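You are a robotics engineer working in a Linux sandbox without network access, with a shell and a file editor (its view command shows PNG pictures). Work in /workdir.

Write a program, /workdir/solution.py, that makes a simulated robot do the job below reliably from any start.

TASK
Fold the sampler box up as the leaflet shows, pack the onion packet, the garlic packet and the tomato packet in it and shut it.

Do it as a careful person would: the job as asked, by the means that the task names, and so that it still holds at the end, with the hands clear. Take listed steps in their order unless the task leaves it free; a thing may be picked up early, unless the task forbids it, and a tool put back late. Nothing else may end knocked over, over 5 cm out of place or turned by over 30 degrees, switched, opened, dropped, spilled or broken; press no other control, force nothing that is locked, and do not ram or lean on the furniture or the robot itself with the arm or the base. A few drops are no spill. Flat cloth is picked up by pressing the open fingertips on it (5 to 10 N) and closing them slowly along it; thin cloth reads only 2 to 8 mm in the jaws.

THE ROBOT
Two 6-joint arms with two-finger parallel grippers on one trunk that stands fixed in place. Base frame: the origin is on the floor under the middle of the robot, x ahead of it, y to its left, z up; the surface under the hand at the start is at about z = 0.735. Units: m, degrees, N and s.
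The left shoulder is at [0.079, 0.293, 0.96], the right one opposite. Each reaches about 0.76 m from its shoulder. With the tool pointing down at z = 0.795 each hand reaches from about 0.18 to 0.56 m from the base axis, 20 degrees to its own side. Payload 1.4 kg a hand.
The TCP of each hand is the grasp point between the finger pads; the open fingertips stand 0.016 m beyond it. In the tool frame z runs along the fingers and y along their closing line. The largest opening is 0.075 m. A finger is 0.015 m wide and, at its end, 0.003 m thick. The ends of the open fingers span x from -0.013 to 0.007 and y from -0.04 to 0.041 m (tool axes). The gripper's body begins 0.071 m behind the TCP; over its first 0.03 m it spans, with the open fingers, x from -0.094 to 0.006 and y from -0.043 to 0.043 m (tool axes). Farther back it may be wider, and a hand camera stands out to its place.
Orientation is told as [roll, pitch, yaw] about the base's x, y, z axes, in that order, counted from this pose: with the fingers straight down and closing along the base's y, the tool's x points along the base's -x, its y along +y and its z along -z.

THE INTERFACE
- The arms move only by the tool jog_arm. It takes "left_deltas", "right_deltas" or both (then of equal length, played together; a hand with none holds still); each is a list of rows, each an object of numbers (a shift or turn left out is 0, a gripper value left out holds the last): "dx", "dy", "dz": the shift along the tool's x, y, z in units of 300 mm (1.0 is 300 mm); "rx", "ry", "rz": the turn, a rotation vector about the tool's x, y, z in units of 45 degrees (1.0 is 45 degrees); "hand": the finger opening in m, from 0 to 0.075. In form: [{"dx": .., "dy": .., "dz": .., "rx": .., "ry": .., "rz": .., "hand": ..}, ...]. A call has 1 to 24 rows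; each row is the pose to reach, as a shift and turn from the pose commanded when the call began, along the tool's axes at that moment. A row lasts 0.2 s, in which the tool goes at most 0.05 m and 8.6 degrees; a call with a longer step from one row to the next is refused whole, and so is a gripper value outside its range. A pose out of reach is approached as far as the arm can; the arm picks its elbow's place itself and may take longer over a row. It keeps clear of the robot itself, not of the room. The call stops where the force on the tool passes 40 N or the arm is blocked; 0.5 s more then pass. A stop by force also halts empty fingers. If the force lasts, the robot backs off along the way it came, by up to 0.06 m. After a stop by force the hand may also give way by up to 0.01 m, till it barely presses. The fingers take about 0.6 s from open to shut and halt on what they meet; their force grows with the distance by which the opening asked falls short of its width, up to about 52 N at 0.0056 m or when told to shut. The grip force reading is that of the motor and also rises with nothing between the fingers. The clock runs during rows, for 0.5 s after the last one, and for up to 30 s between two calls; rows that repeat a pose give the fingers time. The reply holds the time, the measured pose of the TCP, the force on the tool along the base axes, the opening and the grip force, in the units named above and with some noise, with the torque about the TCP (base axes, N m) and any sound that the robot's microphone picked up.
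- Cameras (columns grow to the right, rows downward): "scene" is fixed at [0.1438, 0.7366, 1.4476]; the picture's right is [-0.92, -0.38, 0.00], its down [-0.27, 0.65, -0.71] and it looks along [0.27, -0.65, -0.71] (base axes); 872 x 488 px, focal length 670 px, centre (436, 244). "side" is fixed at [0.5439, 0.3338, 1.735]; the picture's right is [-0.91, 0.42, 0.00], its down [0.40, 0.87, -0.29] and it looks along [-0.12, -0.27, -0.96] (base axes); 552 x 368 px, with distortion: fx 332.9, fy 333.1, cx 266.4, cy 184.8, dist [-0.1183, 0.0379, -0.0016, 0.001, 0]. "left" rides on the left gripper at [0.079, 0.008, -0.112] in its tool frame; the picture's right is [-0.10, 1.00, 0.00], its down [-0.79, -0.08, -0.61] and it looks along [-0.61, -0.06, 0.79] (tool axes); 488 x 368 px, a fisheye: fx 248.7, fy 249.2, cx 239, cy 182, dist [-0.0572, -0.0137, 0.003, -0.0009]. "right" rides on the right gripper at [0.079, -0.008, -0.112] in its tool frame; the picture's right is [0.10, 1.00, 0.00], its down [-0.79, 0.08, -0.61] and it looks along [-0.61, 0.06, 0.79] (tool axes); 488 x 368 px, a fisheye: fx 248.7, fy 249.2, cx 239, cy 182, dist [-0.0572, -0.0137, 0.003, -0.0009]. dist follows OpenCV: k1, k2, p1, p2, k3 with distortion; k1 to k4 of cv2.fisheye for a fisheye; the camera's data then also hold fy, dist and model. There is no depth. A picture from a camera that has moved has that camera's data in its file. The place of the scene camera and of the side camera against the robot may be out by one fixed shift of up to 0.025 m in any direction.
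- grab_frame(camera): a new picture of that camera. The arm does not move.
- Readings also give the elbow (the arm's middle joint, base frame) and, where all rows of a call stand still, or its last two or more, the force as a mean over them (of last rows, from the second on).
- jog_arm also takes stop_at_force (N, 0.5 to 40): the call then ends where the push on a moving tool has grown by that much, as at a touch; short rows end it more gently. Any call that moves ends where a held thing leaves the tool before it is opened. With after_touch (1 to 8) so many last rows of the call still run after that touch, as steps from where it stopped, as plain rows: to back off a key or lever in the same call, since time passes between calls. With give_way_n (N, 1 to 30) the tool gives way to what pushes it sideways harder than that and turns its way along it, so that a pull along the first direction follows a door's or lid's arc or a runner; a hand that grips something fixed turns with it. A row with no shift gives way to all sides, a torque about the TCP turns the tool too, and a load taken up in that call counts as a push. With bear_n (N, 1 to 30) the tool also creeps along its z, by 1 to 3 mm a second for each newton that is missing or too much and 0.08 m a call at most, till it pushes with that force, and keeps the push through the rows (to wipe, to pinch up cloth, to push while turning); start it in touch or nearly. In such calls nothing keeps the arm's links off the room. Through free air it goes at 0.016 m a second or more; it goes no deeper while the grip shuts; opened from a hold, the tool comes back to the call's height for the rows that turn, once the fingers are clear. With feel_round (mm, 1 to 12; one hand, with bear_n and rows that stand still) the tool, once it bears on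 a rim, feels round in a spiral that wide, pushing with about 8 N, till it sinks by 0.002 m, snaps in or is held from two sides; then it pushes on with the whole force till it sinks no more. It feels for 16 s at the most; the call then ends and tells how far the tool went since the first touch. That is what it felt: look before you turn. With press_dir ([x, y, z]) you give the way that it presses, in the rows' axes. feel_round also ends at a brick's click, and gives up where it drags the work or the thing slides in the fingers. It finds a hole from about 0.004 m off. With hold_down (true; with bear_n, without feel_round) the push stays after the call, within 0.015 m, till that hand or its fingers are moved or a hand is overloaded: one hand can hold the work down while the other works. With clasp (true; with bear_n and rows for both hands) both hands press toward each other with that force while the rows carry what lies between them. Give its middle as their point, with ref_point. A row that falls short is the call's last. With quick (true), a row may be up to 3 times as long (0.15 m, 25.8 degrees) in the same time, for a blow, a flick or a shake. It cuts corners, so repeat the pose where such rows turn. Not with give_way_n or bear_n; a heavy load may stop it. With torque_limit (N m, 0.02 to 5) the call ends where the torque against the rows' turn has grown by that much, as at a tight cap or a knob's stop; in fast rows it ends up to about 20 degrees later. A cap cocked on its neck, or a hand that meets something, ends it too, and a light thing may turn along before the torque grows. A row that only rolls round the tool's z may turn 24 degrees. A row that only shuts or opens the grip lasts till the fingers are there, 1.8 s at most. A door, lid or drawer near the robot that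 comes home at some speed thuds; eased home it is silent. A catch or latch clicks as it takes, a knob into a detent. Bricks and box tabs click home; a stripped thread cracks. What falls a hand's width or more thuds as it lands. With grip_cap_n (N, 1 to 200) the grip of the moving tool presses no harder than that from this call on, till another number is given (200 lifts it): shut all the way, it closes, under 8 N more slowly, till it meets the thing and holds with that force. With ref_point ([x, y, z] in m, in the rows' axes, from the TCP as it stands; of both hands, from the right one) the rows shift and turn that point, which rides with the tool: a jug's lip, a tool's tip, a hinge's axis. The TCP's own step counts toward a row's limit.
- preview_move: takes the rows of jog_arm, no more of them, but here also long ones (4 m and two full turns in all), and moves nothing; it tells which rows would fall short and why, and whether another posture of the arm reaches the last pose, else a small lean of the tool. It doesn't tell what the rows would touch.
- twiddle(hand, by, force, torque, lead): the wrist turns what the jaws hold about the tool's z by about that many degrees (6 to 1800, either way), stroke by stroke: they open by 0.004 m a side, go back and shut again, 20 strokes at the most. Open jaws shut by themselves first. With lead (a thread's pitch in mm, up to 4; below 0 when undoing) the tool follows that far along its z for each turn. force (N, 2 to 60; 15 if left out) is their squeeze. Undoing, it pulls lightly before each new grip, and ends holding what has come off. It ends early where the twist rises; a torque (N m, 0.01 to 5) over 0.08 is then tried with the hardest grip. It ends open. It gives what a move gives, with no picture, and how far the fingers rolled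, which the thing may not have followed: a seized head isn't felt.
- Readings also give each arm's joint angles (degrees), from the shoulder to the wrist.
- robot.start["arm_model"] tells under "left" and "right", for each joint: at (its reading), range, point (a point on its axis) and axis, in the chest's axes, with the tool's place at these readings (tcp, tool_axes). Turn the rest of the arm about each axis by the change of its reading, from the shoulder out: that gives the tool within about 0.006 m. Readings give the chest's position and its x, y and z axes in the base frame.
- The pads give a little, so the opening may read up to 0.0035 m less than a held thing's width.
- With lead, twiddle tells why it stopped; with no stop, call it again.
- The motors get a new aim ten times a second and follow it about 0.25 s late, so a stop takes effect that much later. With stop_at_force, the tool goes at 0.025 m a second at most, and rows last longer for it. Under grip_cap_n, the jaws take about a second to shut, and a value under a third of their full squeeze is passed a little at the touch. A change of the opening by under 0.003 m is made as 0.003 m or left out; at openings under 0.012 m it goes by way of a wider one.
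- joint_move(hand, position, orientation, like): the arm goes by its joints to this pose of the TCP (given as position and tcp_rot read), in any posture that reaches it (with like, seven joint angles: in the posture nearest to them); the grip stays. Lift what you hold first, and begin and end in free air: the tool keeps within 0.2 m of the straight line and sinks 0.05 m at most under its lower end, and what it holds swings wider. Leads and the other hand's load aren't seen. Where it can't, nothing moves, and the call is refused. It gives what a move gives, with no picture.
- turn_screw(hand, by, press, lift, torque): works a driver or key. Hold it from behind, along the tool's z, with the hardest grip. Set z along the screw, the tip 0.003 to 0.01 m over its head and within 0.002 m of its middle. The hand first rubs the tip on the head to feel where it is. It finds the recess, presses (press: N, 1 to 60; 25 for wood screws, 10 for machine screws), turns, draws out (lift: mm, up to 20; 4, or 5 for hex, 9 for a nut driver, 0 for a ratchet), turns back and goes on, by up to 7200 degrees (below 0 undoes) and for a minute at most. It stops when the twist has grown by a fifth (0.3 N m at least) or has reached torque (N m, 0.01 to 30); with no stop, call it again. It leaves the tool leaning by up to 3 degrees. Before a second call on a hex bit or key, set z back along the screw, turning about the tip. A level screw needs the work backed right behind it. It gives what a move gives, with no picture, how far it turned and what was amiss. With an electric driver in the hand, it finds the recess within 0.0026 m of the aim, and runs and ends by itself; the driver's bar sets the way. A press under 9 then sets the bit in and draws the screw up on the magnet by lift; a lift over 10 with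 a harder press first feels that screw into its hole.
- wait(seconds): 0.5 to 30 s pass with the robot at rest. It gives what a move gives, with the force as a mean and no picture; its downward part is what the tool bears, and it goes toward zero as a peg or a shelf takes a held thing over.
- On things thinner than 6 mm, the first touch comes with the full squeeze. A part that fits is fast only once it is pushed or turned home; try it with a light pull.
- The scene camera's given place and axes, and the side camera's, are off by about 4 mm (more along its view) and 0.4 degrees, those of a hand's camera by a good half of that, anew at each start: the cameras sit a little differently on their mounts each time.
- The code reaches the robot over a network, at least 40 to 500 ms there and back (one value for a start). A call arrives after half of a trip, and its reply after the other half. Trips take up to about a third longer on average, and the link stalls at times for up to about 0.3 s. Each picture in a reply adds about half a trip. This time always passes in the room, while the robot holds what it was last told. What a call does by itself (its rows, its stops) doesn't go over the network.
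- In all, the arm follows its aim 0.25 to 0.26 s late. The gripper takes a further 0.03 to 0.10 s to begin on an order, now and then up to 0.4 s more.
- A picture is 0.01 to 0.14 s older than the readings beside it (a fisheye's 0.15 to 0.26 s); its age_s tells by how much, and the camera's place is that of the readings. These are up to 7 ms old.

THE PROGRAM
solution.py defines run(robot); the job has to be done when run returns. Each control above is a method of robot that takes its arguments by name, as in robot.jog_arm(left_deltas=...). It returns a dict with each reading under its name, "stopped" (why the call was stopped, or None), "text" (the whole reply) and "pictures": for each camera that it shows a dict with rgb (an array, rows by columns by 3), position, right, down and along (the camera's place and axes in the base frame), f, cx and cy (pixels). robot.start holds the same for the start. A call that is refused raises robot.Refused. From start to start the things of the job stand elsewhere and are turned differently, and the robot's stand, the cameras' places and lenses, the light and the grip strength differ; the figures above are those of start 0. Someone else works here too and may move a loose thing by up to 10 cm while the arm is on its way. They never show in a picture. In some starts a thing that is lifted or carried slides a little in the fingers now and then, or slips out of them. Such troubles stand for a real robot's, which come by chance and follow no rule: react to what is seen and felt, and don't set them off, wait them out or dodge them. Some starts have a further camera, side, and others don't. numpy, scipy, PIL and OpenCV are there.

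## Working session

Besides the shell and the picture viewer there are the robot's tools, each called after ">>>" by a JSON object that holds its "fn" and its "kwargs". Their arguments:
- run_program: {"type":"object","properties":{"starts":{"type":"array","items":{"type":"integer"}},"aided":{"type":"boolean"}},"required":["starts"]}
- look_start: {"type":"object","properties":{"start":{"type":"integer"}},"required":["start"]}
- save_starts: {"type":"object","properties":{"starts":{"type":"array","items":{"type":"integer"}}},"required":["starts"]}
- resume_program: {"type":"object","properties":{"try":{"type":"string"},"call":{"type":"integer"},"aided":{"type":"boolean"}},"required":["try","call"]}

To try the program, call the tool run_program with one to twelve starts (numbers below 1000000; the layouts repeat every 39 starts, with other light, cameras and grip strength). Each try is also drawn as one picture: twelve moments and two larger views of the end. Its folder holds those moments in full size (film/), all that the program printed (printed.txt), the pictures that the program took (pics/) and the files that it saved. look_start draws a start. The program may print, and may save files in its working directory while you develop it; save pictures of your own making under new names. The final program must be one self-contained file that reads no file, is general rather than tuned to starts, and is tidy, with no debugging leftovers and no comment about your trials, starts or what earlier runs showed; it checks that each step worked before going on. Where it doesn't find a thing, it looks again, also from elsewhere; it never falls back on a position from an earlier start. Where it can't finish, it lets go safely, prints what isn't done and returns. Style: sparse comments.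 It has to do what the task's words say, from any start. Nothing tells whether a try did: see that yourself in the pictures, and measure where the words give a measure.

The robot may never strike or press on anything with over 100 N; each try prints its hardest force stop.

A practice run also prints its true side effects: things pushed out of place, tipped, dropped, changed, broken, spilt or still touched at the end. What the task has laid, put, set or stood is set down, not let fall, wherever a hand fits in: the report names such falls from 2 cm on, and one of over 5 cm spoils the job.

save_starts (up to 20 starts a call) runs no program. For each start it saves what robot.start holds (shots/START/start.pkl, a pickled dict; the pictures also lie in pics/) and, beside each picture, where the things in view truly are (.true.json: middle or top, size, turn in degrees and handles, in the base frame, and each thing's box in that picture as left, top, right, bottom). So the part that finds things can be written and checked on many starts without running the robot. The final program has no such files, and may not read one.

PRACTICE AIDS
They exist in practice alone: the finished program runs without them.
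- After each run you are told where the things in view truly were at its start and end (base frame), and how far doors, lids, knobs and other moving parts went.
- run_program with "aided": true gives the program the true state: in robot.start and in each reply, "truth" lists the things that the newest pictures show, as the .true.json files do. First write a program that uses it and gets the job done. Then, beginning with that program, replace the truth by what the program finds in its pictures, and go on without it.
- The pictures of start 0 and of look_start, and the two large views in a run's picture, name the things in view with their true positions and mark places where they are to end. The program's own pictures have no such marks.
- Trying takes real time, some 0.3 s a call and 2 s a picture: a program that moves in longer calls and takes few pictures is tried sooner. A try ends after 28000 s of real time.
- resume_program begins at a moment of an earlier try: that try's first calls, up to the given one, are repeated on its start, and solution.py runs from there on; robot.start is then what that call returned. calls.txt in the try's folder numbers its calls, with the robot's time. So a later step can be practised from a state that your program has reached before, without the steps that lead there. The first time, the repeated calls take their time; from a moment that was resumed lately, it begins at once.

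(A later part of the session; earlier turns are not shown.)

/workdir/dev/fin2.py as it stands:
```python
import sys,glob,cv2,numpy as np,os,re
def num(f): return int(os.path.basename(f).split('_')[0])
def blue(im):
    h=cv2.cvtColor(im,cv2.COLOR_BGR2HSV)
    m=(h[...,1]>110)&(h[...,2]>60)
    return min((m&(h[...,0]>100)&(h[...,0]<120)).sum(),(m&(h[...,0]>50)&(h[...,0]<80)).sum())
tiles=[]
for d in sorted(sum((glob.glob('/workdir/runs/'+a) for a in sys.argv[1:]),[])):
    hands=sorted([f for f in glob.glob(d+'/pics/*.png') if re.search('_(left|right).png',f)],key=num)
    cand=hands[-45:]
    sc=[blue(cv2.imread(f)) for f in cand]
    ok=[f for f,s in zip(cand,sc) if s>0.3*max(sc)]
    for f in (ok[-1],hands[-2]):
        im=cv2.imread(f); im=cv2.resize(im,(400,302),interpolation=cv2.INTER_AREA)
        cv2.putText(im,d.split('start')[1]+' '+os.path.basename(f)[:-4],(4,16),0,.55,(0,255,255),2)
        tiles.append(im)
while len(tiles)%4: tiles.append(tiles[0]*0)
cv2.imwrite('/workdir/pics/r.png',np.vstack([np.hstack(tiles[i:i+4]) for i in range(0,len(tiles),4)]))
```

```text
truly, at the start (base frame, m): sampler box middle [0.451, 0.1, 0.736], turned -7.0 degrees; onion packet middle [0.594, -0.154, 0.751], turned -99.0 degrees; sampler box inside top [0.451, 0.102, 0.738], turned -7.0 degrees; garlic packet middle [0.585, -0.242, 0.751], turned -96.0 degrees; tomato packet middle [0.577, -0.329, 0.751], turned -93.0 degrees; sampler box left side middle [0.331, 0.114, 0.736], turned to 0.0 degrees (shut 90.0, open 0.0); sampler box left front ear middle [0.321, 0.019, 0.736], turned to -0.0 degrees (shut 90.0, open 0.0); sampler box left back ear middle [0.342, 0.205, 0.736], turned to 0.0 degrees (shut 90.0, open 0.0); sampler box front wall middle [0.44, 0.008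, 0.736], turned to -0.0 degrees (shut 90.0, open 0.0); sampler box wall top middle [0.437, -0.019, 0.736], turned to -0.0 degrees (shut 90.0, open 0.0); sampler box inner wall middle [0.434, -0.045, 0.736], turned to 0.0 degrees (shut 90.0, open 0.0); sampler box back wall middle [0.461, 0.192, 0.736], turned to -0.0 degrees (shut 90.0, open 0.0); sampler box left lid wing middle [0.363, 0.294, 0.736], turned to 0.0 degrees (shut 90.0, open 0.0); sampler box lid middle [0.471, 0.279, 0.736], turned to -0.0 degrees (shut 90.0, open 0.0); sampler box right side middle [0.57, 0.086, 0.736], turned to 0.0 degrees (shut 90.0, open 0.0); sampler box right front ear middle [0.559, -0.008, 0.736], turned to -0.0 degrees (shut 90.0, open 0.0)
truly, at the end (base frame, m): sampler box inside top [0.441, 0.029, 0.738], turned 20.0 degrees; sampler box back wall middle [0.418, 0.093, 0.76], turned to 87.5 degrees (shut 90.0, open 0.0); sampler box lid middle [0.44, 0.034, 0.78], turned to 95.4 degrees (shut 90.0, open 0.0); sampler box left lid wing middle [0.356, 0.0, 0.762], turned to 95.4 degrees (shut 90.0, open 0.0); sampler box left side middle [0.351, -0.007, 0.76], turned to 89.7 degrees (shut 90.0, open 0.0); sampler box right lid wing middle [0.526, 0.063, 0.762], turned to 92.7 degrees (shut 90.0, open 0.0); packet tray middle [0.585, -0.242, 0.74], turned 174.0 degrees; sampler box right side middle [0.533, 0.061, 0.76], turned to 89.8 degrees (shut 90.0, open 0.0); sampler box wall top middle [0.465, -0.035, 0.784], turned to 90.4 degrees (shut 90.0, open 0.0); sampler box front wall middle [0.466, -0.038, 0.76], turned to 89.4 degrees (shut 90.0, open 0.0); sampler box inner wall middle [0.464, -0.031, 0.76], turned to 88.7 degrees (shut 90.0, open 0.0); sampler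 box lid flap middle [0.462, -0.027, 0.758], turned to 84.2 degrees (shut 90.0, open 0.0)
truly, parts that move: sampler box left side turns from 90 (shut) to 0 (open) degrees: 0 at the start, 0 to 144 on the way, 89.7 at the end; sampler box left front ear turns from 90 (shut) to 0 (open) degrees: -0 at the start, -16.9 to 123.6 on the way, 89.6 at the end; sampler box left back ear turns from 90 (shut) to 0 (open) degrees: 0 at the start, -17.2 to 166.3 on the way, 89.5 at the end; sampler box front wall turns from 90 (shut) to 0 (open) degrees: -0 at the start, -4.9 to 90 on the way, 89.4 at the end; sampler box wall top turns from 90 (shut) to 0 (open) degrees: -0 at the start, -0.3 to 102.1 on the way, 90.4 at the end; sampler box inner wall turns from 90 (shut) to 0 (open) degrees: 0 at the start, -12.9 to 110.2 on the way, 88.7 at the end; sampler box back wall turns from 90 (shut) to 0 (open) degrees: -0 at the start, -3.7 to 90.6 on the way, 87.5 at the end; sampler box left lid wing turns from 90 (shut) to 0 (open) degrees: 0 at the start, 0 to 164.6 on the way, 95.4 at the end
The box is folded, packed and shut.

start 600037: the program ran to its end; ended at 2772 s after 1546 calls; force stops 1, the hardest at 40 N; side effects: none; picture: runs/125_start600037/film.png
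truly, at the start (base frame, m): sampler box middle [0.524, 0.219, 0.736], turned -37.0 degrees; onion packet middle [0.43, -0.214, 0.751], turned 82.0 degrees; sampler box inside top [0.525, 0.221, 0.738], turned -37.0 degrees; garlic packet middle [0.438, -0.126, 0.751], turned 85.0 degrees; tomato packet middle [0.446, -0.039, 0.751], turned 88.0 degrees; sampler box left front ear middle [0.371, 0.215, 0.736], turned to -0.0 degrees (shut 90.0, open 0.0); sampler box left side middle [0.428, 0.291, 0.736], turned to 0.0 degrees (shut 90.0, open 0.0); sampler box wall top middle [0.453, 0.123, 0.736], turned to -0.0 degrees (shut 90.0, open 0.0); sampler box front wall middle [0.469, 0.145, 0.736], turned to -0.0 degrees (shut 90.0, open 0.0); sampler box inner wall middle [0.437, 0.102, 0.736], turned to 0.0 degrees (shut 90.0, open 0.0); sampler box left back ear middle [0.483, 0.365, 0.736], turned to 0.0 degrees (shut 90.0, open 0.0); sampler box back wall middle [0.58, 0.294, 0.736], turned to -0.0 degrees (shut 90.0, open 0.0); sampler box right front ear middle [0.564, 0.072, 0.736], turned to -0.0 degrees (shut 90.0, open 0.0); sampler box right side middle [0.621, 0.148, 0.736], turned to 0.0 degrees (shut 90.0, open 0.0); sampler box left lid wing middle [0.545, 0.432, 0.736], turned to 0.0 degrees (shut 90.0, open 0.0); sampler box lid middle [0.632, 0.364, 0.736], turned to -0.0 degrees (shut 90.0, open 0.0)
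truly, at the end (base frame, m): sampler box inside top [0.464, 0.104, 0.738], turned 0.0 degrees; sampler box left lid wing middle [0.372, 0.107, 0.762], turned to 87.8 degrees (shut 90.0, open 0.0); sampler box back wall middle [0.464, 0.172, 0.76], turned to 87.5 degrees (shut 90.0, open 0.0); sampler box left side middle [0.368, 0.102, 0.76], turned to 89.9 degrees (shut 90.0, open 0.0); sampler box lid middle [0.464, 0.109, 0.78], turned to 95.4 degrees (shut 90.0, open 0.0); packet tray middle [0.438, -0.126, 0.74], turned -5.0 degrees; sampler box wall top middle [0.464, 0.036, 0.784], turned to 89.4 degrees (shut 90.0, open 0.0); sampler box lid flap middle [0.464, 0.044, 0.758], turned to 84.2 degrees (shut 90.0, open 0.0); sampler box inner wall middle [0.464, 0.04, 0.76], turned to 89.8 degrees (shut 90.0, open 0.0); sampler box front wall middle [0.464, 0.033, 0.76], turned to 89.4 degrees (shut 90.0, open 0.0); sampler box right side middle [0.561, 0.102, 0.76], turned to 89.8 degrees (shut 90.0, open 0.0)
truly, parts that move: sampler box left front ear turns from 90 (shut) to 0 (open) degrees: -0 at the start, -22.4 to 124.5 on the way, 89.6 at the end; sampler box left side turns from 90 (shut) to 0 (open) degrees: 0 at the start, 0 to 146.3 on the way, 89.9 at the end; sampler box wall top turns from 90 (shut) to 0 (open) degrees: -0 at the start, -0.3 to 117.4 on the way, 89.4 at the end; sampler box front wall turns from 90 (shut) to 0 (open) degrees: -0 at the start, -0.2 to 93.3 on the way, 89.4 at the end; sampler box inner wall turns from 90 (shut) to 0 (open) degrees: 0 at the start, -7.1 to 110.2 on the way, 89.8 at the end; sampler box left back ear turns from 90 (shut) to 0 (open) degrees: 0 at the start, -22.7 to 167.5 on the way, 89.7 at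 the end; sampler box back wall turns from 90 (shut) to 0 (open) degrees: -0 at the start, -1.2 to 90.6 on the way, 87.5 at the end; sampler box right front ear turns from 90 (shut) to 0 (open) degrees: -0 at the start, -6.7 to 124.5 on the way, 89.6 at the end
The box is folded, packed and shut.

start 600040: the program ran to its end; ended at 1798 s after 1119 calls; force stops 0; side effects: none; picture: runs/125_start600040/film.png
truly, at the start (base frame, m): sampler box middle [0.421, 0.272, 0.736], turned -69.0 degrees; onion packet middle [0.417, -0.221, 0.751], turned 80.0 degrees; sampler box inside top [0.423, 0.273, 0.738], turned -69.0 degrees; garlic packet middle [0.428, -0.133, 0.751], turned 83.0 degrees; tomato packet middle [0.439, -0.046, 0.751], turned 86.0 degrees; sampler box right front ear middle [0.375, 0.127, 0.736], turned to -0.0 degrees (shut 90.0, open 0.0); sampler box front wall middle [0.335, 0.24, 0.736], turned to -0.0 degrees (shut 90.0, open 0.0); sampler box wall top middle [0.31, 0.23, 0.736], turned to -0.0 degrees (shut 90.0, open 0.0); sampler box inner wall middle [0.285, 0.221, 0.736], turned to 0.0 degrees (shut 90.0, open 0.0); packet tray middle [0.428, -0.133, 0.74], turned -7.0 degrees; sampler box right side middle [0.464, 0.16, 0.736], turned to 0.0 degrees (shut 90.0, open 0.0); sampler box left front ear middle [0.29, 0.351, 0.736], turned to -0.0 degrees (shut 90.0, open 0.0); sampler box right back ear middle [0.55, 0.193, 0.736], turned to 0.0 degrees (shut 90.0, open 0.0); sampler box back wall middle [0.508, 0.305, 0.736], turned to -0.0 degrees (shut 90.0, open 0.0); sampler box left side middle [0.379, 0.385, 0.736], turned to 0.0 degrees (shut 90.0, open 0.0); sampler box left back ear middle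 [0.465, 0.417, 0.736], turned to 0.0 degrees (shut 90.0, open 0.0)
truly, at the end (base frame, m): sampler box middle [0.377, 0.123, 0.736], turned 17.0 degrees; sampler box inside top [0.376, 0.124, 0.738], turned 17.0 degrees; sampler box back wall middle [0.356, 0.19, 0.76], turned to 87.5 degrees (shut 90.0, open 0.0); sampler box lid middle [0.375, 0.129, 0.781], turned to 95.0 degrees (shut 90.0, open 0.0); sampler box left lid wing middle [0.289, 0.101, 0.763], turned to 95.4 degrees (shut 90.0, open 0.0); sampler box left side middle [0.284, 0.094, 0.76], turned to 89.7 degrees (shut 90.0, open 0.0); sampler box right lid wing middle [0.462, 0.154, 0.763], turned to 95.3 degrees (shut 90.0, open 0.0); sampler box right side middle [0.469, 0.151, 0.76], turned to 89.7 degrees (shut 90.0, open 0.0); packet tray middle [0.428, -0.133, 0.74], turned -7.0 degrees; sampler box wall top middle [0.396, 0.059, 0.784], turned to 90.5 degrees (shut 90.0, open 0.0); sampler box inner wall middle [0.395, 0.063, 0.76], turned to 88.7 degrees (shut 90.0, open 0.0); sampler box front wall middle [0.397, 0.056, 0.76], turned to 89.4 degrees (shut 90.0, open 0.0)
truly, parts that move: sampler box right front ear turns from 90 (shut) to 0 (open) degrees: -0 at the start, -6.7 to 123.7 on the way, 89.6 at the end; sampler box front wall turns from 90 (shut) to 0 (open) degrees: -0 at the start, -0.4 to 92.5 on the way, 89.4 at the end; sampler box wall top turns from 90 (shut) to 0 (open) degrees: -0 at the start, -0.4 to 119.5 on the way, 90.5 at the end; sampler box inner wall turns from 90 (shut) to 0 (open) degrees: 0 at the start, -7.3 to 110.4 on the way, 88.7 at the end; sampler box right side turns from 90 (shut) to 0 (open) degrees: 0 at the start, 0 to 139.4 on the way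, 89.7 at the end; sampler box left front ear turns from 90 (shut) to 0 (open) degrees: -0 at the start, -7.2 to 125.2 on the way, 89.6 at the end; sampler box right back ear turns from 90 (shut) to 0 (open) degrees: 0 at the start, -6.9 to 168.4 on the way, 89.4 at the end; sampler box back wall turns from 90 (shut) to 0 (open) degrees: -0 at the start, -1.2 to 90.6 on the way, 87.5 at the end
The box is folded, packed and shut.

start 600043: the program ran to its end; ended at 1884 s after 1154 calls; force stops 0; side effects: none; picture: runs/125_start600043/film.png
truly, at the start (base frame, m): sampler box middle [0.464, 0.077, 0.736], turned -81.0 degrees; onion packet middle [0.678, -0.231, 0.751], turned -116.0 degrees; sampler box inside top [0.465, 0.078, 0.738], turned -81.0 degrees; garlic packet middle [0.644, -0.312, 0.751], turned -113.0 degrees; tomato packet middle [0.61, -0.393, 0.751], turned -110.0 degrees; sampler box inner wall middle [0.319, 0.054, 0.736], turned to -0.0 degrees (shut 90.0, open 0.0); sampler box wall top middle [0.345, 0.058, 0.736], turned to -0.0 degrees (shut 90.0, open 0.0); sampler box front wall middle [0.372, 0.062, 0.736], turned to -0.0 degrees (shut 90.0, open 0.0); sampler box left front ear middle [0.35, 0.18, 0.736], turned to -0.0 degrees (shut 90.0, open 0.0); sampler box right front ear middle [0.389, -0.056, 0.736], turned to -0.0 degrees (shut 90.0, open 0.0); sampler box left side middle [0.444, 0.196, 0.736], turned to 0.0 degrees (shut 90.0, open 0.0); sampler box right side middle [0.483, -0.041, 0.736], turned to 0.0 degrees (shut 90.0, open 0.0); sampler box back wall middle [0.555, 0.093, 0.736], turned to -0.0 degrees (shut 90.0, open 0.0); sampler box left back ear middle [0.535, 0.211, 0.736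], turned to 0.0 degrees (shut 90.0, open 0.0); sampler box right back ear middle [0.574, -0.026, 0.736], turned to 0.0 degrees (shut 90.0, open 0.0); sampler box lid middle [0.641, 0.107, 0.736], turned to -0.0 degrees (shut 90.0, open 0.0)
truly, at the end (base frame, m): sampler box middle [0.417, 0.131, 0.736], turned 20.0 degrees; sampler box inside top [0.417, 0.133, 0.738], turned 20.0 degrees; sampler box back wall middle [0.393, 0.197, 0.76], turned to 87.5 degrees (shut 90.0, open 0.0); sampler box lid middle [0.415, 0.138, 0.78], turned to 95.4 degrees (shut 90.0, open 0.0); sampler box left lid wing middle [0.33, 0.105, 0.762], turned to 94.4 degrees (shut 90.0, open 0.0); sampler box left side middle [0.326, 0.098, 0.76], turned to 89.7 degrees (shut 90.0, open 0.0); sampler box right side middle [0.508, 0.164, 0.76], turned to 89.7 degrees (shut 90.0, open 0.0); sampler box wall top middle [0.439, 0.069, 0.784], turned to 90.3 degrees (shut 90.0, open 0.0); sampler box lid flap middle [0.437, 0.077, 0.758], turned to 84.2 degrees (shut 90.0, open 0.0); sampler box inner wall middle [0.438, 0.072, 0.76], turned to 88.9 degrees (shut 90.0, open 0.0); sampler box front wall middle [0.44, 0.066, 0.76], turned to 89.4 degrees (shut 90.0, open 0.0); packet tray middle [0.644, -0.312, 0.74], turned 157.0 degrees
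truly, parts that move: sampler box inner wall turns from 90 (shut) to 0 (open) degrees: -0 at the start, -9 to 109.4 on the way, 88.9 at the end; sampler box wall top turns from 90 (shut) to 0 (open) degrees: -0 at the start, -0.4 to 114.1 on the way, 90.3 at the end; sampler box front wall turns from 90 (shut) to 0 (open) degrees: -0 at the start, -4.5 to 90.3 on the way, 89.4 at the end; sampler box left front ear turns from 90 (shut) to 0 (open) degrees: -0 at the start, -19.2 to 123.8 on the way, 89.6 at the end; sampler box right front ear turns from 90 (shut) to 0 (open) degrees: -0 at the start, -22.5 to 125.1 on the way, 89.6 at the end; sampler box left side turns from 90 (shut) to 0 (open) degrees: 0 at the start, 0 to 145.1 on the way, 89.7 at the end; sampler box right side turns from 90 (shut) to 0 (open) degrees: 0 at the start, 0 to 146.4 on the way, 89.7 at the end; sampler box back wall turns from 90 (shut) to 0 (open) degrees: -0 at the start, -3.7 to 90.6 on the way, 87.5 at the end
The box is folded, packed and shut.

start 600046: the program ran to its end; ended at 1903 s after 1133 calls; force stops 0; side effects: none; picture: runs/125_start600046/film.png
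truly, at the start (base frame, m): sampler box middle [0.487, 0.28, 0.736], turned -39.0 degrees; onion packet middle [0.555, 0.006, 0.751], turned -124.0 degrees; sampler box inside top [0.488, 0.281, 0.738], turned -39.0 degrees; garlic packet middle [0.511, -0.07, 0.751], turned -121.0 degrees; tomato packet middle [0.466, -0.146, 0.751], turned -118.0 degrees; sampler box left front ear middle [0.334, 0.282, 0.736], turned to -0.0 degrees (shut 90.0, open 0.0); sampler box inner wall middle [0.395, 0.166, 0.736], turned to 0.0 degrees (shut 90.0, open 0.0); sampler box wall top middle [0.412, 0.187, 0.736], turned to -0.0 degrees (shut 90.0, open 0.0); sampler box front wall middle [0.429, 0.208, 0.736], turned to -0.0 degrees (shut 90.0, open 0.0); sampler box left side middle [0.394, 0.356, 0.736], turned to 0.0 degrees (shut 90.0, open 0.0); sampler box right front ear middle [0.521, 0.13, 0.736], turned to -0.0 degrees (shut 90.0, open 0.0); sampler box left back ear middle [0.452, 0.427, 0.736], turned to 0.0 degrees (shut 90.0, open 0.0); sampler box right side middle [0.581, 0.204, 0.736], turned to 0.0 degrees (shut 90.0, open 0.0); sampler box back wall middle [0.546, 0.352, 0.736], turned to -0.0 degrees (shut 90.0, open 0.0); sampler box right back ear middle [0.639, 0.276, 0.736], turned to 0.0 degrees (shut 90.0, open 0.0); packet tray middle [0.511, -0.07, 0.74], turned 149.0 degrees
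truly, at the end (base frame, m): sampler box middle [0.384, 0.063, 0.736], turned 36.0 degrees; sampler box inside top [0.383, 0.064, 0.738], turned 36.0 degrees; sampler box back wall middle [0.343, 0.119, 0.76], turned to 87.5 degrees (shut 90.0, open 0.0); sampler box lid middle [0.38, 0.068, 0.78], turned to 95.4 degrees (shut 90.0, open 0.0); sampler box right side middle [0.462, 0.12, 0.76], turned to 89.7 degrees (shut 90.0, open 0.0); sampler box left lid wing middle [0.309, 0.013, 0.762], turned to 95.1 degrees (shut 90.0, open 0.0); sampler box left side middle [0.307, 0.005, 0.76], turned to 89.7 degrees (shut 90.0, open 0.0); sampler box wall top middle [0.423, 0.01, 0.783], turned to 92.0 degrees (shut 90.0, open 0.0); sampler box lid flap middle [0.418, 0.016, 0.758], turned to 84.2 degrees (shut 90.0, open 0.0); packet tray middle [0.511, -0.07, 0.74], turned 149.0 degrees; sampler box inner wall middle [0.421, 0.013, 0.76], turned to 87.1 degrees (shut 90.0, open 0.0); sampler box front wall middle [0.425, 0.007, 0.76], turned to 89.4 degrees (shut 90.0, open 0.0)
truly, parts that move: sampler box left front ear turns from 90 (shut) to 0 (open) degrees: -0 at the start, -5.3 to 124 on the way, 89.6 at the end; sampler box inner wall turns from 90 (shut) to 0 (open) degrees: 0 at the start, -3.6 to 110.7 on the way, 87.1 at the end; sampler box wall top turns from 90 (shut) to 0 (open) degrees: -0 at the start, -0.4 to 115.3 on the way, 92 at the end; sampler box front wall turns from 90 (shut) to 0 (open) degrees: -0 at the start, -0.7 to 91.8 on the way, 89.4 at the end; sampler box left side turns from 90 (shut) to 0 (open) degrees: 0 at the start, 0 to 137.8 on the way, 89.7 at the end; sampler box right front ear turns from 90 (shut) to 0 (open) degrees: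 -0 at the start, -9.1 to 123.8 on the way, 89.6 at the end; sampler box left back ear turns from 90 (shut) to 0 (open) degrees: 0 at the start, -5.4 to 164.3 on the way, 89.4 at the end; sampler box right side turns from 90 (shut) to 0 (open) degrees: 0 at the start, 0 to 140.6 on the way, 89.7 at the end
The box is folded, packed and shut.

start 600049: the program ran to its end; ended at 1831 s after 1210 calls; force stops 2, the hardest at 40 N; side effects: none; picture: runs/125_start600049/film.png
truly, at the start (base frame, m): sampler box middle [0.292, 0.226, 0.736], turned -74.0 degrees; onion packet middle [0.421, -0.221, 0.751], turned 100.0 degrees; sampler box inside top [0.293, 0.227, 0.738], turned -74.0 degrees; garlic packet middle [0.401, -0.135, 0.751], turned 103.0 degrees; tomato packet middle [0.381, -0.049, 0.751], turned 106.0 degrees; sampler box right side middle [0.325, 0.111, 0.736], turned to 0.0 degrees (shut 90.0, open 0.0); sampler box back wall middle [0.381, 0.252, 0.736], turned to -0.0 degrees (shut 90.0, open 0.0); sampler box right back ear middle [0.413, 0.137, 0.736], turned to 0.0 degrees (shut 90.0, open 0.0); packet tray middle [0.401, -0.135, 0.74], turned 13.0 degrees; sampler box front wall middle [0.202, 0.201, 0.736], turned to -0.0 degrees (shut 90.0, open 0.0); sampler box right lid wing middle [0.498, 0.172, 0.736], turned to 0.0 degrees (shut 90.0, open 0.0); sampler box lid middle [0.465, 0.277, 0.736], turned to -0.0 degrees (shut 90.0, open 0.0); sampler box right front ear middle [0.234, 0.085, 0.736], turned to -0.0 degrees (shut 90.0, open 0.0); sampler box wall top middle [0.177, 0.193, 0.736], turned to -0.0 degrees (shut 90.0, open 0.0); sampler box left side middle [0.258, 0.342, 0.736], turned to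 0.0 degrees (shut 90.0, open 0.0); sampler box left back ear middle [0.347, 0.367, 0.736], turned to 0.0 degrees (shut 90.0, open 0.0)
truly, at the end (base frame, m): sampler box middle [0.306, 0.171, 0.736], turned -1.0 degrees; sampler box inside top [0.306, 0.172, 0.738], turned -1.0 degrees; sampler box back wall middle [0.307, 0.241, 0.76], turned to 87.5 degrees (shut 90.0, open 0.0); sampler box lid middle [0.306, 0.178, 0.78], turned to 95.2 degrees (shut 90.0, open 0.0); sampler box left lid wing middle [0.216, 0.177, 0.763], turned to 94.8 degrees (shut 90.0, open 0.0); sampler box left side middle [0.209, 0.172, 0.76], turned to 89.7 degrees (shut 90.0, open 0.0); sampler box right side middle [0.403, 0.169, 0.76], turned to 89.7 degrees (shut 90.0, open 0.0); sampler box wall top middle [0.305, 0.105, 0.784], turned to 87.4 degrees (shut 90.0, open 0.0); sampler box inner wall middle [0.305, 0.109, 0.761], turned to 91.7 degrees (shut 90.0, open 0.0); sampler box front wall middle [0.305, 0.101, 0.76], turned to 89.4 degrees (shut 90.0, open 0.0); packet tray middle [0.401, -0.135, 0.74], turned 13.0 degrees
truly, parts that move: sampler box right side turns from 90 (shut) to 0 (open) degrees: 0 at the start, 0 to 147.6 on the way, 89.7 at the end; sampler box back wall turns from 90 (shut) to 0 (open) degrees: -0 at the start, -1 to 90.6 on the way, 87.5 at the end; sampler box right back ear turns from 90 (shut) to 0 (open) degrees: 0 at the start, -26.3 to 167 on the way, 89.7 at the end; sampler box front wall turns from 90 (shut) to 0 (open) degrees: -0 at the start, -1.8 to 92.8 on the way, 89.4 at the end; sampler box right lid wing turns from 90 (shut) to 0 (open) degrees: 0 at the start, 0 to 165.6 on the way, 95 at the end; sampler box lid turns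 from 90 (shut) to 0 (open) degrees: -0 at the start, -2.8 to 95.2 on the way, 95.2 at the end; sampler box right front ear turns from 90 (shut) to 0 (open) degrees: -0 at the start, -26 to 123.8 on the way, 89.6 at the end; sampler box wall top turns from 90 (shut) to 0 (open) degrees: -0 at the start, -0.5 to 89.6 on the way, 87.4 at the end
The box is folded, packed and shut.
```

```bash
cd /workdir/dev; python3 fin2.py '125_*'
```

```text
(no output)
```

View /workdir/pics/r.png

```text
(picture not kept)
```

```bash
cmp /workdir/solution.py /workdir/final_124.py && echo same; cd /workdir/runs/125_start600016; ls; head -3 calls.txt | cut -c1-250; grep -n "stopped\|left the" calls.txt | cut -c1-200 | tail -20; wc -l calls.txt
```

```text
same
calls.txt
film
film.png
pics
printed.txt
solution.py
1 0.9 s joint_move
2 1.8 s joint_move
3 2.0 s grab_frame
1682 calls.txt
```

View /workdir/runs/125_start600016/film.png

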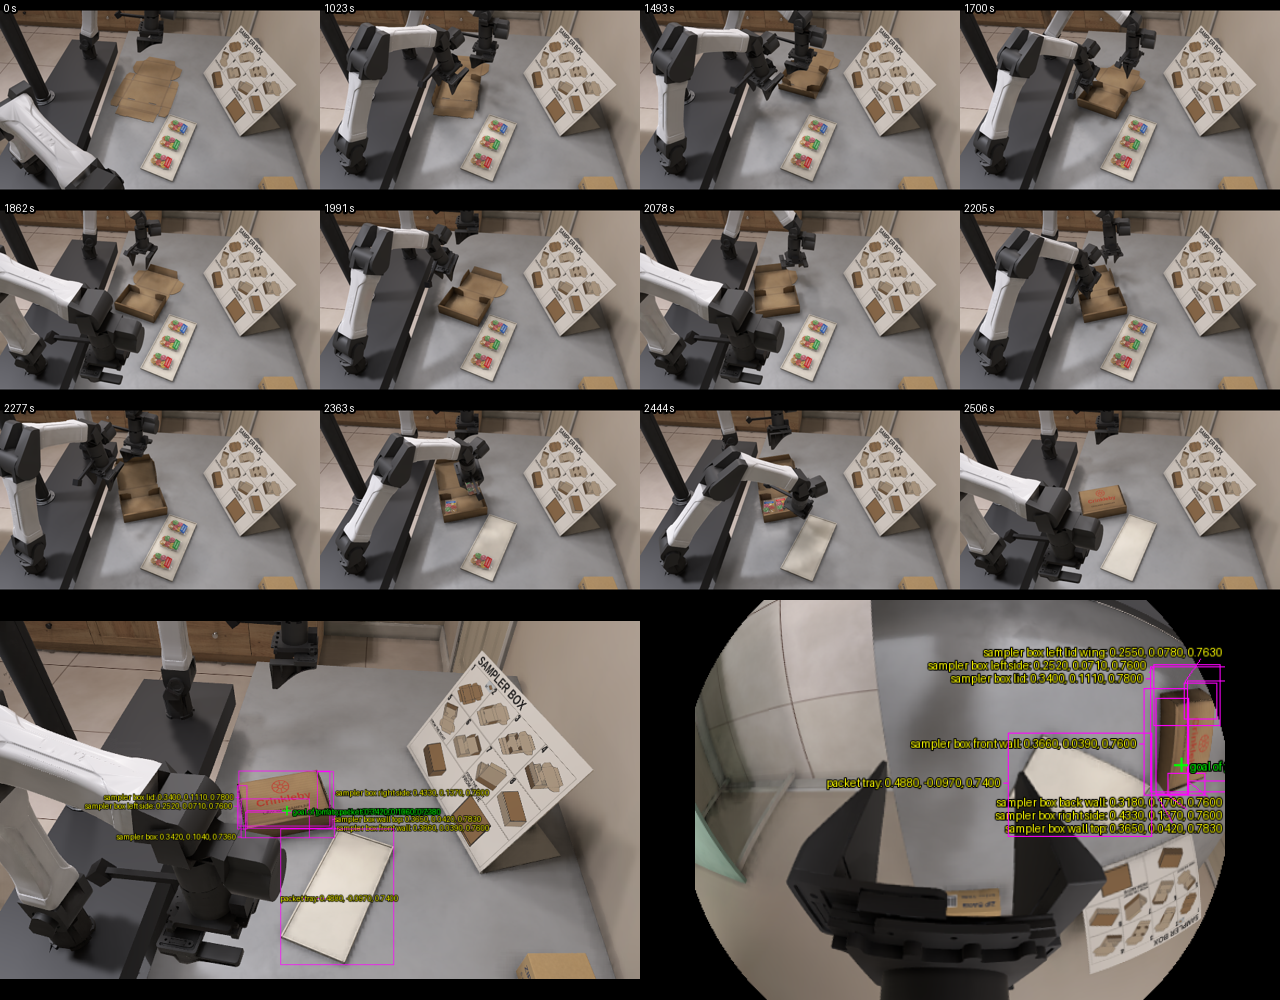

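```bash
cd /workdir; cmp solution.py final_124.py && echo same; ls runs | tail -30; ls runs/125_start600016; cat runs/125_start600016/printed.txt | tail -40
```

```text
same
123_start27
123_start3
123_start39
123_start400031
123_start52
123_start66
124_start500019
124_start500022
124_start500025
124_start500028
124_start500031
124_start500034
124_start500037
124_start500040
124_start500043
124_start500046
124_start500049
124_start500052
125_start600016
125_start600019
125_start600022
125_start600025
125_start600028
125_start600031
125_start600034
125_start600037
125_start600040
125_start600043
125_start600046
125_start600049
calls.txt
film
film.png
pics
printed.txt
solution.py
The box is folded, packed and shut.
```

```bash
cd /workdir/dev; grep -n "def " g_job.py d_moves.py; sed -n '/def take/,/def close_lid/p' g_job.py | head -220
```

```text
g_job.py:10:    def mishap(self, trouble):
g_job.py:16:    def attempt(self, tasks, spans, tallest=()):
g_job.py:28:    def bend(self, goals, make, spans, tries):
g_job.py:30:        def lack():
g_job.py:45:    def bend_of(self, name):
g_job.py:48:    def upward(self, name):
g_job.py:51:    def fold_sides(self):
g_job.py:54:    def fold_ears(self, names=EARS, back=60):
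g_job.py:58:    def lock_front(self):
g_job.py:84:    def tuck_back_ears(self):
g_job.py:87:    def fold_lid_edges(self):
g_job.py:88:        def top(name):
g_job.py:92:    def raise_back(self):
g_job.py:95:    def take(self, name, task, deeper):
g_job.py:118:    def holds_packet(self, hand):
g_job.py:121:    def free_slot(self):
g_job.py:123:        def room(x):
g_job.py:128:    def stow(self, name, misses):
g_job.py:155:    def pack(self):
g_job.py:162:    def pack_one(self, name):
g_job.py:175:    def shut(self):
g_job.py:177:        def work(task):
g_job.py:190:    def check_wings(self):
g_job.py:196:    def steps(self):
g_job.py:200:    def carry_out(self, step):
g_job.py:211:def run(robot):
d_moves.py:11:    def __init__(self, ways, rest=0, finds=None, unless=None, firm=0, **options):
d_moves.py:16:def leaning(frame, yaw, out=0, side=0):
d_moves.py:22:def tipped(R, point, local=TIP):
d_moves.py:26:def standing(R, point, jaw=0.0):
d_moves.py:32:def touching(R, point, direction, jaw=0.0, finger=0):
d_moves.py:39:def fingertip(jaw, finger):
d_moves.py:46:    def __init__(self, box, name, R, spot, stand):
d_moves.py:51:    def way(self, jaw, lean, angle, down, inward=0, lift=0, **more):
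d_moves.py:59:    def stroke(self, lean, lift, legs):
d_moves.py:67:def break_crease(box, name, R, spot):
d_moves.py:78:def fold_over(box, name, R, spot, top, lean=0.66, stiff=False):
d_moves.py:100:def nips(stroke, box, name, *more):
d_moves.py:106:def grasp(box, name, point, tilt, flip):
d_moves.py:114:def leading(ways, jaws, squeeze, back=(), **options):
d_moves.py:116:    def gripping(ways):
d_moves.py:119:    def above(way, distance):
d_moves.py:127:def twist_ear(box, name, radius, tilts, flip, top):
d_moves.py:138:def push_ear(box, name, R, top):
d_moves.py:145:    def way(angle, off=0.0):
d_moves.py:157:def lift_front(box, spot, tilt, flip, upright):
d_moves.py:159:    def way(front, slope, push):
d_moves.py:169:def hanging(box):
d_moves.py:173:def roll_front(box, spot, side, yaw):
d_moves.py:181:    def way(front, top, inner, radius, lean, jaw=None, inward=0, down=0, off=0, **more):
d_moves.py:188:    def shove(front, lean, jaw=0.075):
d_moves.py:193:    def heeled(z, force, order, tilt=31):
d_moves.py:197:    def closed(rig, arm):
d_moves.py:200:    def clicked(rig, arm):
d_moves.py:228:def press(box, R, point, force, seconds=0.5, above=0.015):
d_moves.py:234:def lift_lid(box, name, top, tilts, flip):
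d_moves.py:243:def behind_lid(box, R, spot, back, lid, push=0.0, off=0.0, jaw=0.0, **more):
d_moves.py:256:def push_back(box, R, spot):
d_moves.py:265:def drag(box, R, point, shifts):
d_moves.py:273:def taking(yaw, tilt, skew=0, side=0):
d_moves.py:278:def lay_packet(box, grip, yaw, slot, stacked):
d_moves.py:280:    def way(x, z):
d_moves.py:288:def shut_lid(box, spot, side, yaw, rise):
d_moves.py:296:    def way(back, lid, push, aid=None, jaw=0.075, off=0.0):
d_moves.py:301:    def at(y, z):
d_moves.py:304:    def wall_at(lid):
d_moves.py:307:    def on_flap(lid, flap, push, off=0.0):
d_moves.py:311:    def holding(*aids):
d_moves.py:334:def pry_lid(box, R, spot):
d_moves.py:336:    def way(y, z, lid):
    def take(self, name, task, deeper):
        """Grip a packet and lift it. Gives the Way at which it was gripped."""
        hand, packet = task.hands[0], self.packets[name]
        self.travel(**{hand: Way(shifted(packet @ task.take, 0.08 * EZ), 0.073), other(hand): Way(self.parks[other(hand)], 0.075)})
        cams = [self.rig.picture(hand)]
        seen = {n: find_packet(cams, n, known[:3, 3], 0.05, 0.0015, known[2, 3]) for n, known in self.packets.items()}
        found, score = seen.pop(name)
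        across, along, _ = carry(inv(found), packet[:3, 3])
        if score < 0.36 or abs(across) > 0.025 or gap(found, packet)[1] > 15:
            raise Trouble('the %s packet is not where it was' % name)
        shift, jaw = straddle(found, [T for T, score in seen.values() if score > 0.45])
        way = Way(shifted(found @ task.take, shift + found[:3, 1] * (along - np.clip(along, -0.012, 0.012)) - deeper * EZ), jaw)
        self.rig.move(0.08, **{hand: [way.free(0.035 * EZ)]})
        self.arms[hand].learn()
        self.rig.move(0.05, **{hand: [way]})
        way = way.but(jaw=0.052, order=0)
        self.rig.move(squeeze=10, **{hand: [way]})
        self.rig.rest(0.5)
        if not self.holds_packet(hand):
            raise Trouble('the %s hand missed the %s packet' % (hand, name))
        self.rig.move(0.08, **{hand: [way.free(0.1 * EZ)]})
        return way

    def holds_packet(self, hand):
        return 0.044 < self.arms[hand].opening < 0.055

    def free_slot(self):
        """How far along the box the next packet is to lie, and whether it has to lie on another."""
        def room(x):
            return min([abs(x - taken) for taken in self.packed.values()], default=np.inf)
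        slot = max(range(-58, 59, 2), key=room)
        return (slot, False) if room(slot) >= 44 else (np.clip(min(self.packed.values(), key=abs), -50, 50), True)

    def stow(self, name, misses):
        """Carry a packet to the freest place in the box; if that fails, lay it back where it came from."""
        slot, stacked = self.free_slot()
        tasks = pack_tasks(self, self.packets[name], slot, stacked)
        if misses < 6:
            tasks = [task for task in tasks if self.may_visit(task.hands[0], shifted(task.fetching[::-1], mm(-4, 0, -4)))] or tasks
        task = self.prepare(tasks[misses // 2 % max(len(tasks), 1):])
        for packed in list(self.packed):
            self.track(packed)
        if abs(self.free_slot()[0] - slot) > 6:
            raise Trouble('the packets have shifted in the box')
        hand, way = task.hands[0], self.take(name, task, 0.002 * min(misses, 2))
        self.laden = hand
        try:
            self.perform(task)
            self.packed[name] = slot
            del self.packets[name]
        except Trouble:
            self.rig.rest(1)
            if self.holds_packet(hand):
                self.recover()
                self.travel(**{hand: way.free(0.1 * EZ)})
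                self.rig.move(0.05, **{hand: [way, way.but(jaw=0.073, order=None), Way(shifted(way.T, 0.07 * EZ), 0.073)]})
            raise
        finally:
            self.laden = None

    def pack(self):
        for _ in range(2):
            for name in list(self.packets):
                self.pack_one(name)
        if self.packets:
            raise Trouble('the %s packet has left the box' % min(self.packets))

    def pack_one(self, name):
        self.setbacks = []
        for misses in range(9):
            self.track(name)
            if name in self.packed:
                return
            try:
                self.stow(name, misses)
            except Trouble as trouble:
                self.mishap(trouble)
            self.measure({})
        raise Trouble('the %s packet is not in the box' % name)

    def shut(self):
        """A lid may stay ajar with its flap outside, and is raised again, or with a wing on a packet's edge, and is pressed past it."""
        def work(task):
            self.attempt([task], lambda name: {'back wall': (22, 92), 'lid': (-6, 100), 'lid flap': (0, 100)}, {'back wall': 60, 'lid': 56})
        self.setbacks = []
        for rise in (0, 0, 5, -5, 0, 9):
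            if self.box.slope('lid') <= LID_DOWN:
                work(shut_task(self.box, rise))
            for seconds in (0, 0.5, 0, 5, 10):
                if LID_DOWN < self.box.slope('lid') < LID_SHUT:
                    work(settle_task(self.box, seconds) if seconds else pry_task(self.box))
            if self.box.slope('lid') >= LID_SHUT:
                return
        raise Trouble('the lid will not stay shut')

    def check_wings(self):
        self.measure(dict.fromkeys(WINGS, (-25, 100)))
        for name in WINGS:
            if self.box.angles[name] < 45:
                raise Trouble('the %s has not gone into the box' % name)

    def steps(self):
        return [self.survey, self.fold_sides, self.fold_ears, self.lock_front, self.tuck_back_ears, self.fold_lid_edges, self.raise_back,
                self.pack, self.shut, self.check_wings]

    def carry_out(self, step):
        """Do a step, and once more if it goes wrong. Gives what is amiss then, or None."""
        for _ in range(2):
            try:
                return step()
            except Exception as trouble:
                amiss = trouble
                self.recover()
        return amiss


def run(robot):
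    job = Job(robot)
    steps = job.steps()
    for n, step in enumerate(steps):
        amiss = job.carry_out(step)
        if amiss:
            print('Stopped: %s. Not done: %s.' % (amiss, ', '.join(left.__name__.replace('_', ' ') for left in steps[n:])))
            return
    job.recover()
    print('The box is folded, packed and shut.')
```

```bash
cd /workdir; awk '$0 ~ /./' runs/125_start600016/calls.txt | head -5; wc -l runs/125_start600016/calls.txt; grep -nE " 2(2[5-9]|3[0-9]|4[0-9])[0-9](\.| )" runs/125_start600016/calls.txt | head -120; ls runs/125_start600016/pics | tail -100 | tr '\n' ' '; ls runs/125_start600016/film
```

```text
1 0.9 s joint_move
2 1.8 s joint_move
3 2.0 s grab_frame
4 2.2 s grab_frame
5 2.5 s preview_move
1682 runs/125_start600016/calls.txt
1500:1500 2250.0 s jog_arm
1501:1501 2252.7 s jog_arm
1502:1502 2254.6 s jog_arm
1503:1503 2260.2 s jog_arm
1504:1504 2262.2 s jog_arm
1505:1505 2264.4 s wait
1506:1506 2269.5 s jog_arm
1507:1507 2271.6 s jog_arm
1508:1508 2271.8 s grab_frame
1509:1509 2272.1 s grab_frame
1510:1510 2272.5 s preview_move
1511:1511 2276.6 s jog_arm
1512:1512 2276.8 s grab_frame
1513:1513 2277.0 s grab_frame
1514:1514 2277.3 s grab_frame
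1515:1515 2277.6 s grab_frame
1516:1516 2281.5 s preview_move
1517:1517 2284.4 s jog_arm
1518:1518 2284.6 s grab_frame
1519:1519 2285.3 s preview_move
1520:1520 2285.4 s preview_move
1521:1521 2285.6 s preview_move
1522:1522 2285.8 s preview_move
1523:1523 2286.0 s preview_move
1524:1524 2286.2 s preview_move
1525:1525 2286.3 s preview_move
1526:1526 2286.6 s preview_move
1527:1527 2289.1 s jog_arm
1528:1528 2289.3 s grab_frame
1529:1529 2291.4 s jog_arm
1530:1530 2293.1 s jog_arm
1531:1531 2296.2 s jog_arm
1532:1532 2297.3 s wait
1533:1533 2299.8 s jog_arm
1534:1534 2300.3 s preview_move
1535:1535 2305.8 s jog_arm
1536:1536 2309.5 s jog_arm
1537:1537 2309.7 s grab_frame
1538:1538 2309.9 s grab_frame
1539:1539 2310.4 s preview_move
1540:1540 2311.9 s jog_arm
1541:1541 2313.4 s jog_arm
1542:1542 2315.3 s jog_arm
1543:1543 2318.6 s jog_arm
1544:1544 2319.9 s jog_arm
1545:1545 2320.1 s grab_frame
1546:1546 2320.3 s grab_frame
1547:1547 2320.8 s preview_move
1548:1548 2324.1 s jog_arm
1549:1549 2324.3 s grab_frame
1550:1550 2324.5 s grab_frame
1551:1551 2324.8 s grab_frame
1552:1552 2325.1 s grab_frame
1553:1553 2326.1 s preview_move
1554:1554 2330.6 s jog_arm
1555:1555 2330.8 s grab_frame
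1556:1556 2331.5 s preview_move
1557:1557 2334.8 s jog_arm
1558:1558 2335.0 s grab_frame
1559:1559 2335.7 s preview_move
1560:1560 2335.9 s preview_move
1561:1561 2336.1 s preview_move
1562:1562 2336.3 s preview_move
1563:1563 2336.4 s preview_move
1564:1564 2336.6 s preview_move
1565:1565 2336.8 s preview_move
1566:1566 2337.1 s preview_move
1567:1567 2340.4 s jog_arm
1568:1568 2340.6 s grab_frame
1569:1569 2341.3 s preview_move
1570:1570 2344.6 s jog_arm
1571:1571 2344.8 s grab_frame
1572:1572 2346.7 s jog_arm
1573:1573 2348.4 s jog_arm
1574:1574 2351.7 s jog_arm
1575:1575 2352.9 s wait
1576:1576 2355.2 s jog_arm
1577:1577 2355.4 s preview_move
1578:1578 2361.1 s jog_arm
1579:1579 2362.4 s jog_arm
1580:1580 2362.6 s grab_frame
1581:1581 2362.9 s grab_frame
1582:1582 2363.3 s preview_move
1583:1583 2364.8 s jog_arm
1584:1584 2366.3 s jog_arm
1585:1585 2368.2 s jog_arm
1586:1586 2371.5 s jog_arm
1587:1587 2372.8 s jog_arm
1588:1588 2373.0 s grab_frame
1589:1589 2373.2 s grab_frame
1590:1590 2373.7 s preview_move
1591:1591 2377.4 s jog_arm
1592:1592 2377.6 s grab_frame
1593:1593 2377.8 s grab_frame
1594:1594 2378.1 s grab_frame
1595:1595 2378.4 s grab_frame
1596:1596 2379.3 s preview_move
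1597:1597 2383.6 s jog_arm
1598:1598 2383.8 s grab_frame
1599:1599 2384.6 s preview_move
1600:1600 2387.7 s jog_arm
1601:1601 2387.8 s grab_frame
1602:1602 2388.5 s preview_move
1603:1603 2388.7 s preview_move
1604:1604 2388.9 s preview_move
1605:1605 2389.1 s preview_move
1606:1606 2389.4 s preview_move
1607:1607 2389.6 s preview_move
1608:1608 2389.9 s preview_move
1609:1609 2393.0 s jog_arm
1610:1610 2393.2 s grab_frame
1611:1611 2393.9 s preview_move
1612:1612 2395.2 s jog_arm
1613:1613 2395.4 s grab_frame
1614:1614 2396.1 s preview_move
1615:1615 2399.2 s jog_arm
1616:1616 2399.4 s grab_frame
1617:1617 2401.1 s jog_arm
1618:1618 2402.8 s jog_arm
1619:1619 2406.1 s jog_arm
875_left.json 875_left.png 876_scene.json 876_scene.png 884_left.json 884_left.png 885_right.json 885_right.png 888_left.json 888_left.png 889_right.json 889_right.png 890_scene.json 890_scene.png 891_side.json 891_side.png 894_left.json 894_left.png 895_scene.json 895_scene.png 903_left.json 903_left.png 904_right.json 904_right.png 907_left.json 907_left.png 908_right.json 908_right.png 909_scene.json 909_scene.png 910_side.json 910_side.png 913_left.json 913_left.png 914_scene.json 914_scene.png 921_left.json 921_left.png 922_right.json 922_right.png 925_left.json 925_left.png 926_right.json 926_right.png 927_scene.json 927_scene.png 928_side.json 928_side.png 931_left.json 931_left.png 932_scene.json 932_scene.png 948_left.json 948_left.png 949_right.json 949_right.png 952_left.json 952_left.png 953_right.json 953_right.png 954_scene.json 954_scene.png 955_side.json 955_side.png 958_left.json 958_left.png 959_scene.json 959_scene.png 966_left.json 966_left.png 967_right.json 967_right.png 970_left.json 970_left.png 971_right.json 971_right.png 972_scene.json 972_scene.png 973_side.json 973_side.png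 976_left.json 976_left.png 977_scene.json 977_scene.png 984_left.json 984_left.png 985_right.json 985_right.png 988_left.json 988_left.png 989_right.json 989_right.png 990_scene.json 990_scene.png 991_side.json 991_side.png 994_left.json 994_left.png 995_scene.json 995_scene.png 00_0s.png
01_1023s.png
02_1493s.png
03_1700s.png
04_1862s.png
05_1991s.png
06_2078s.png
07_2205s.png
08_2277s.png
09_2363s.png
10_2444s.png
11_2506s.png
```

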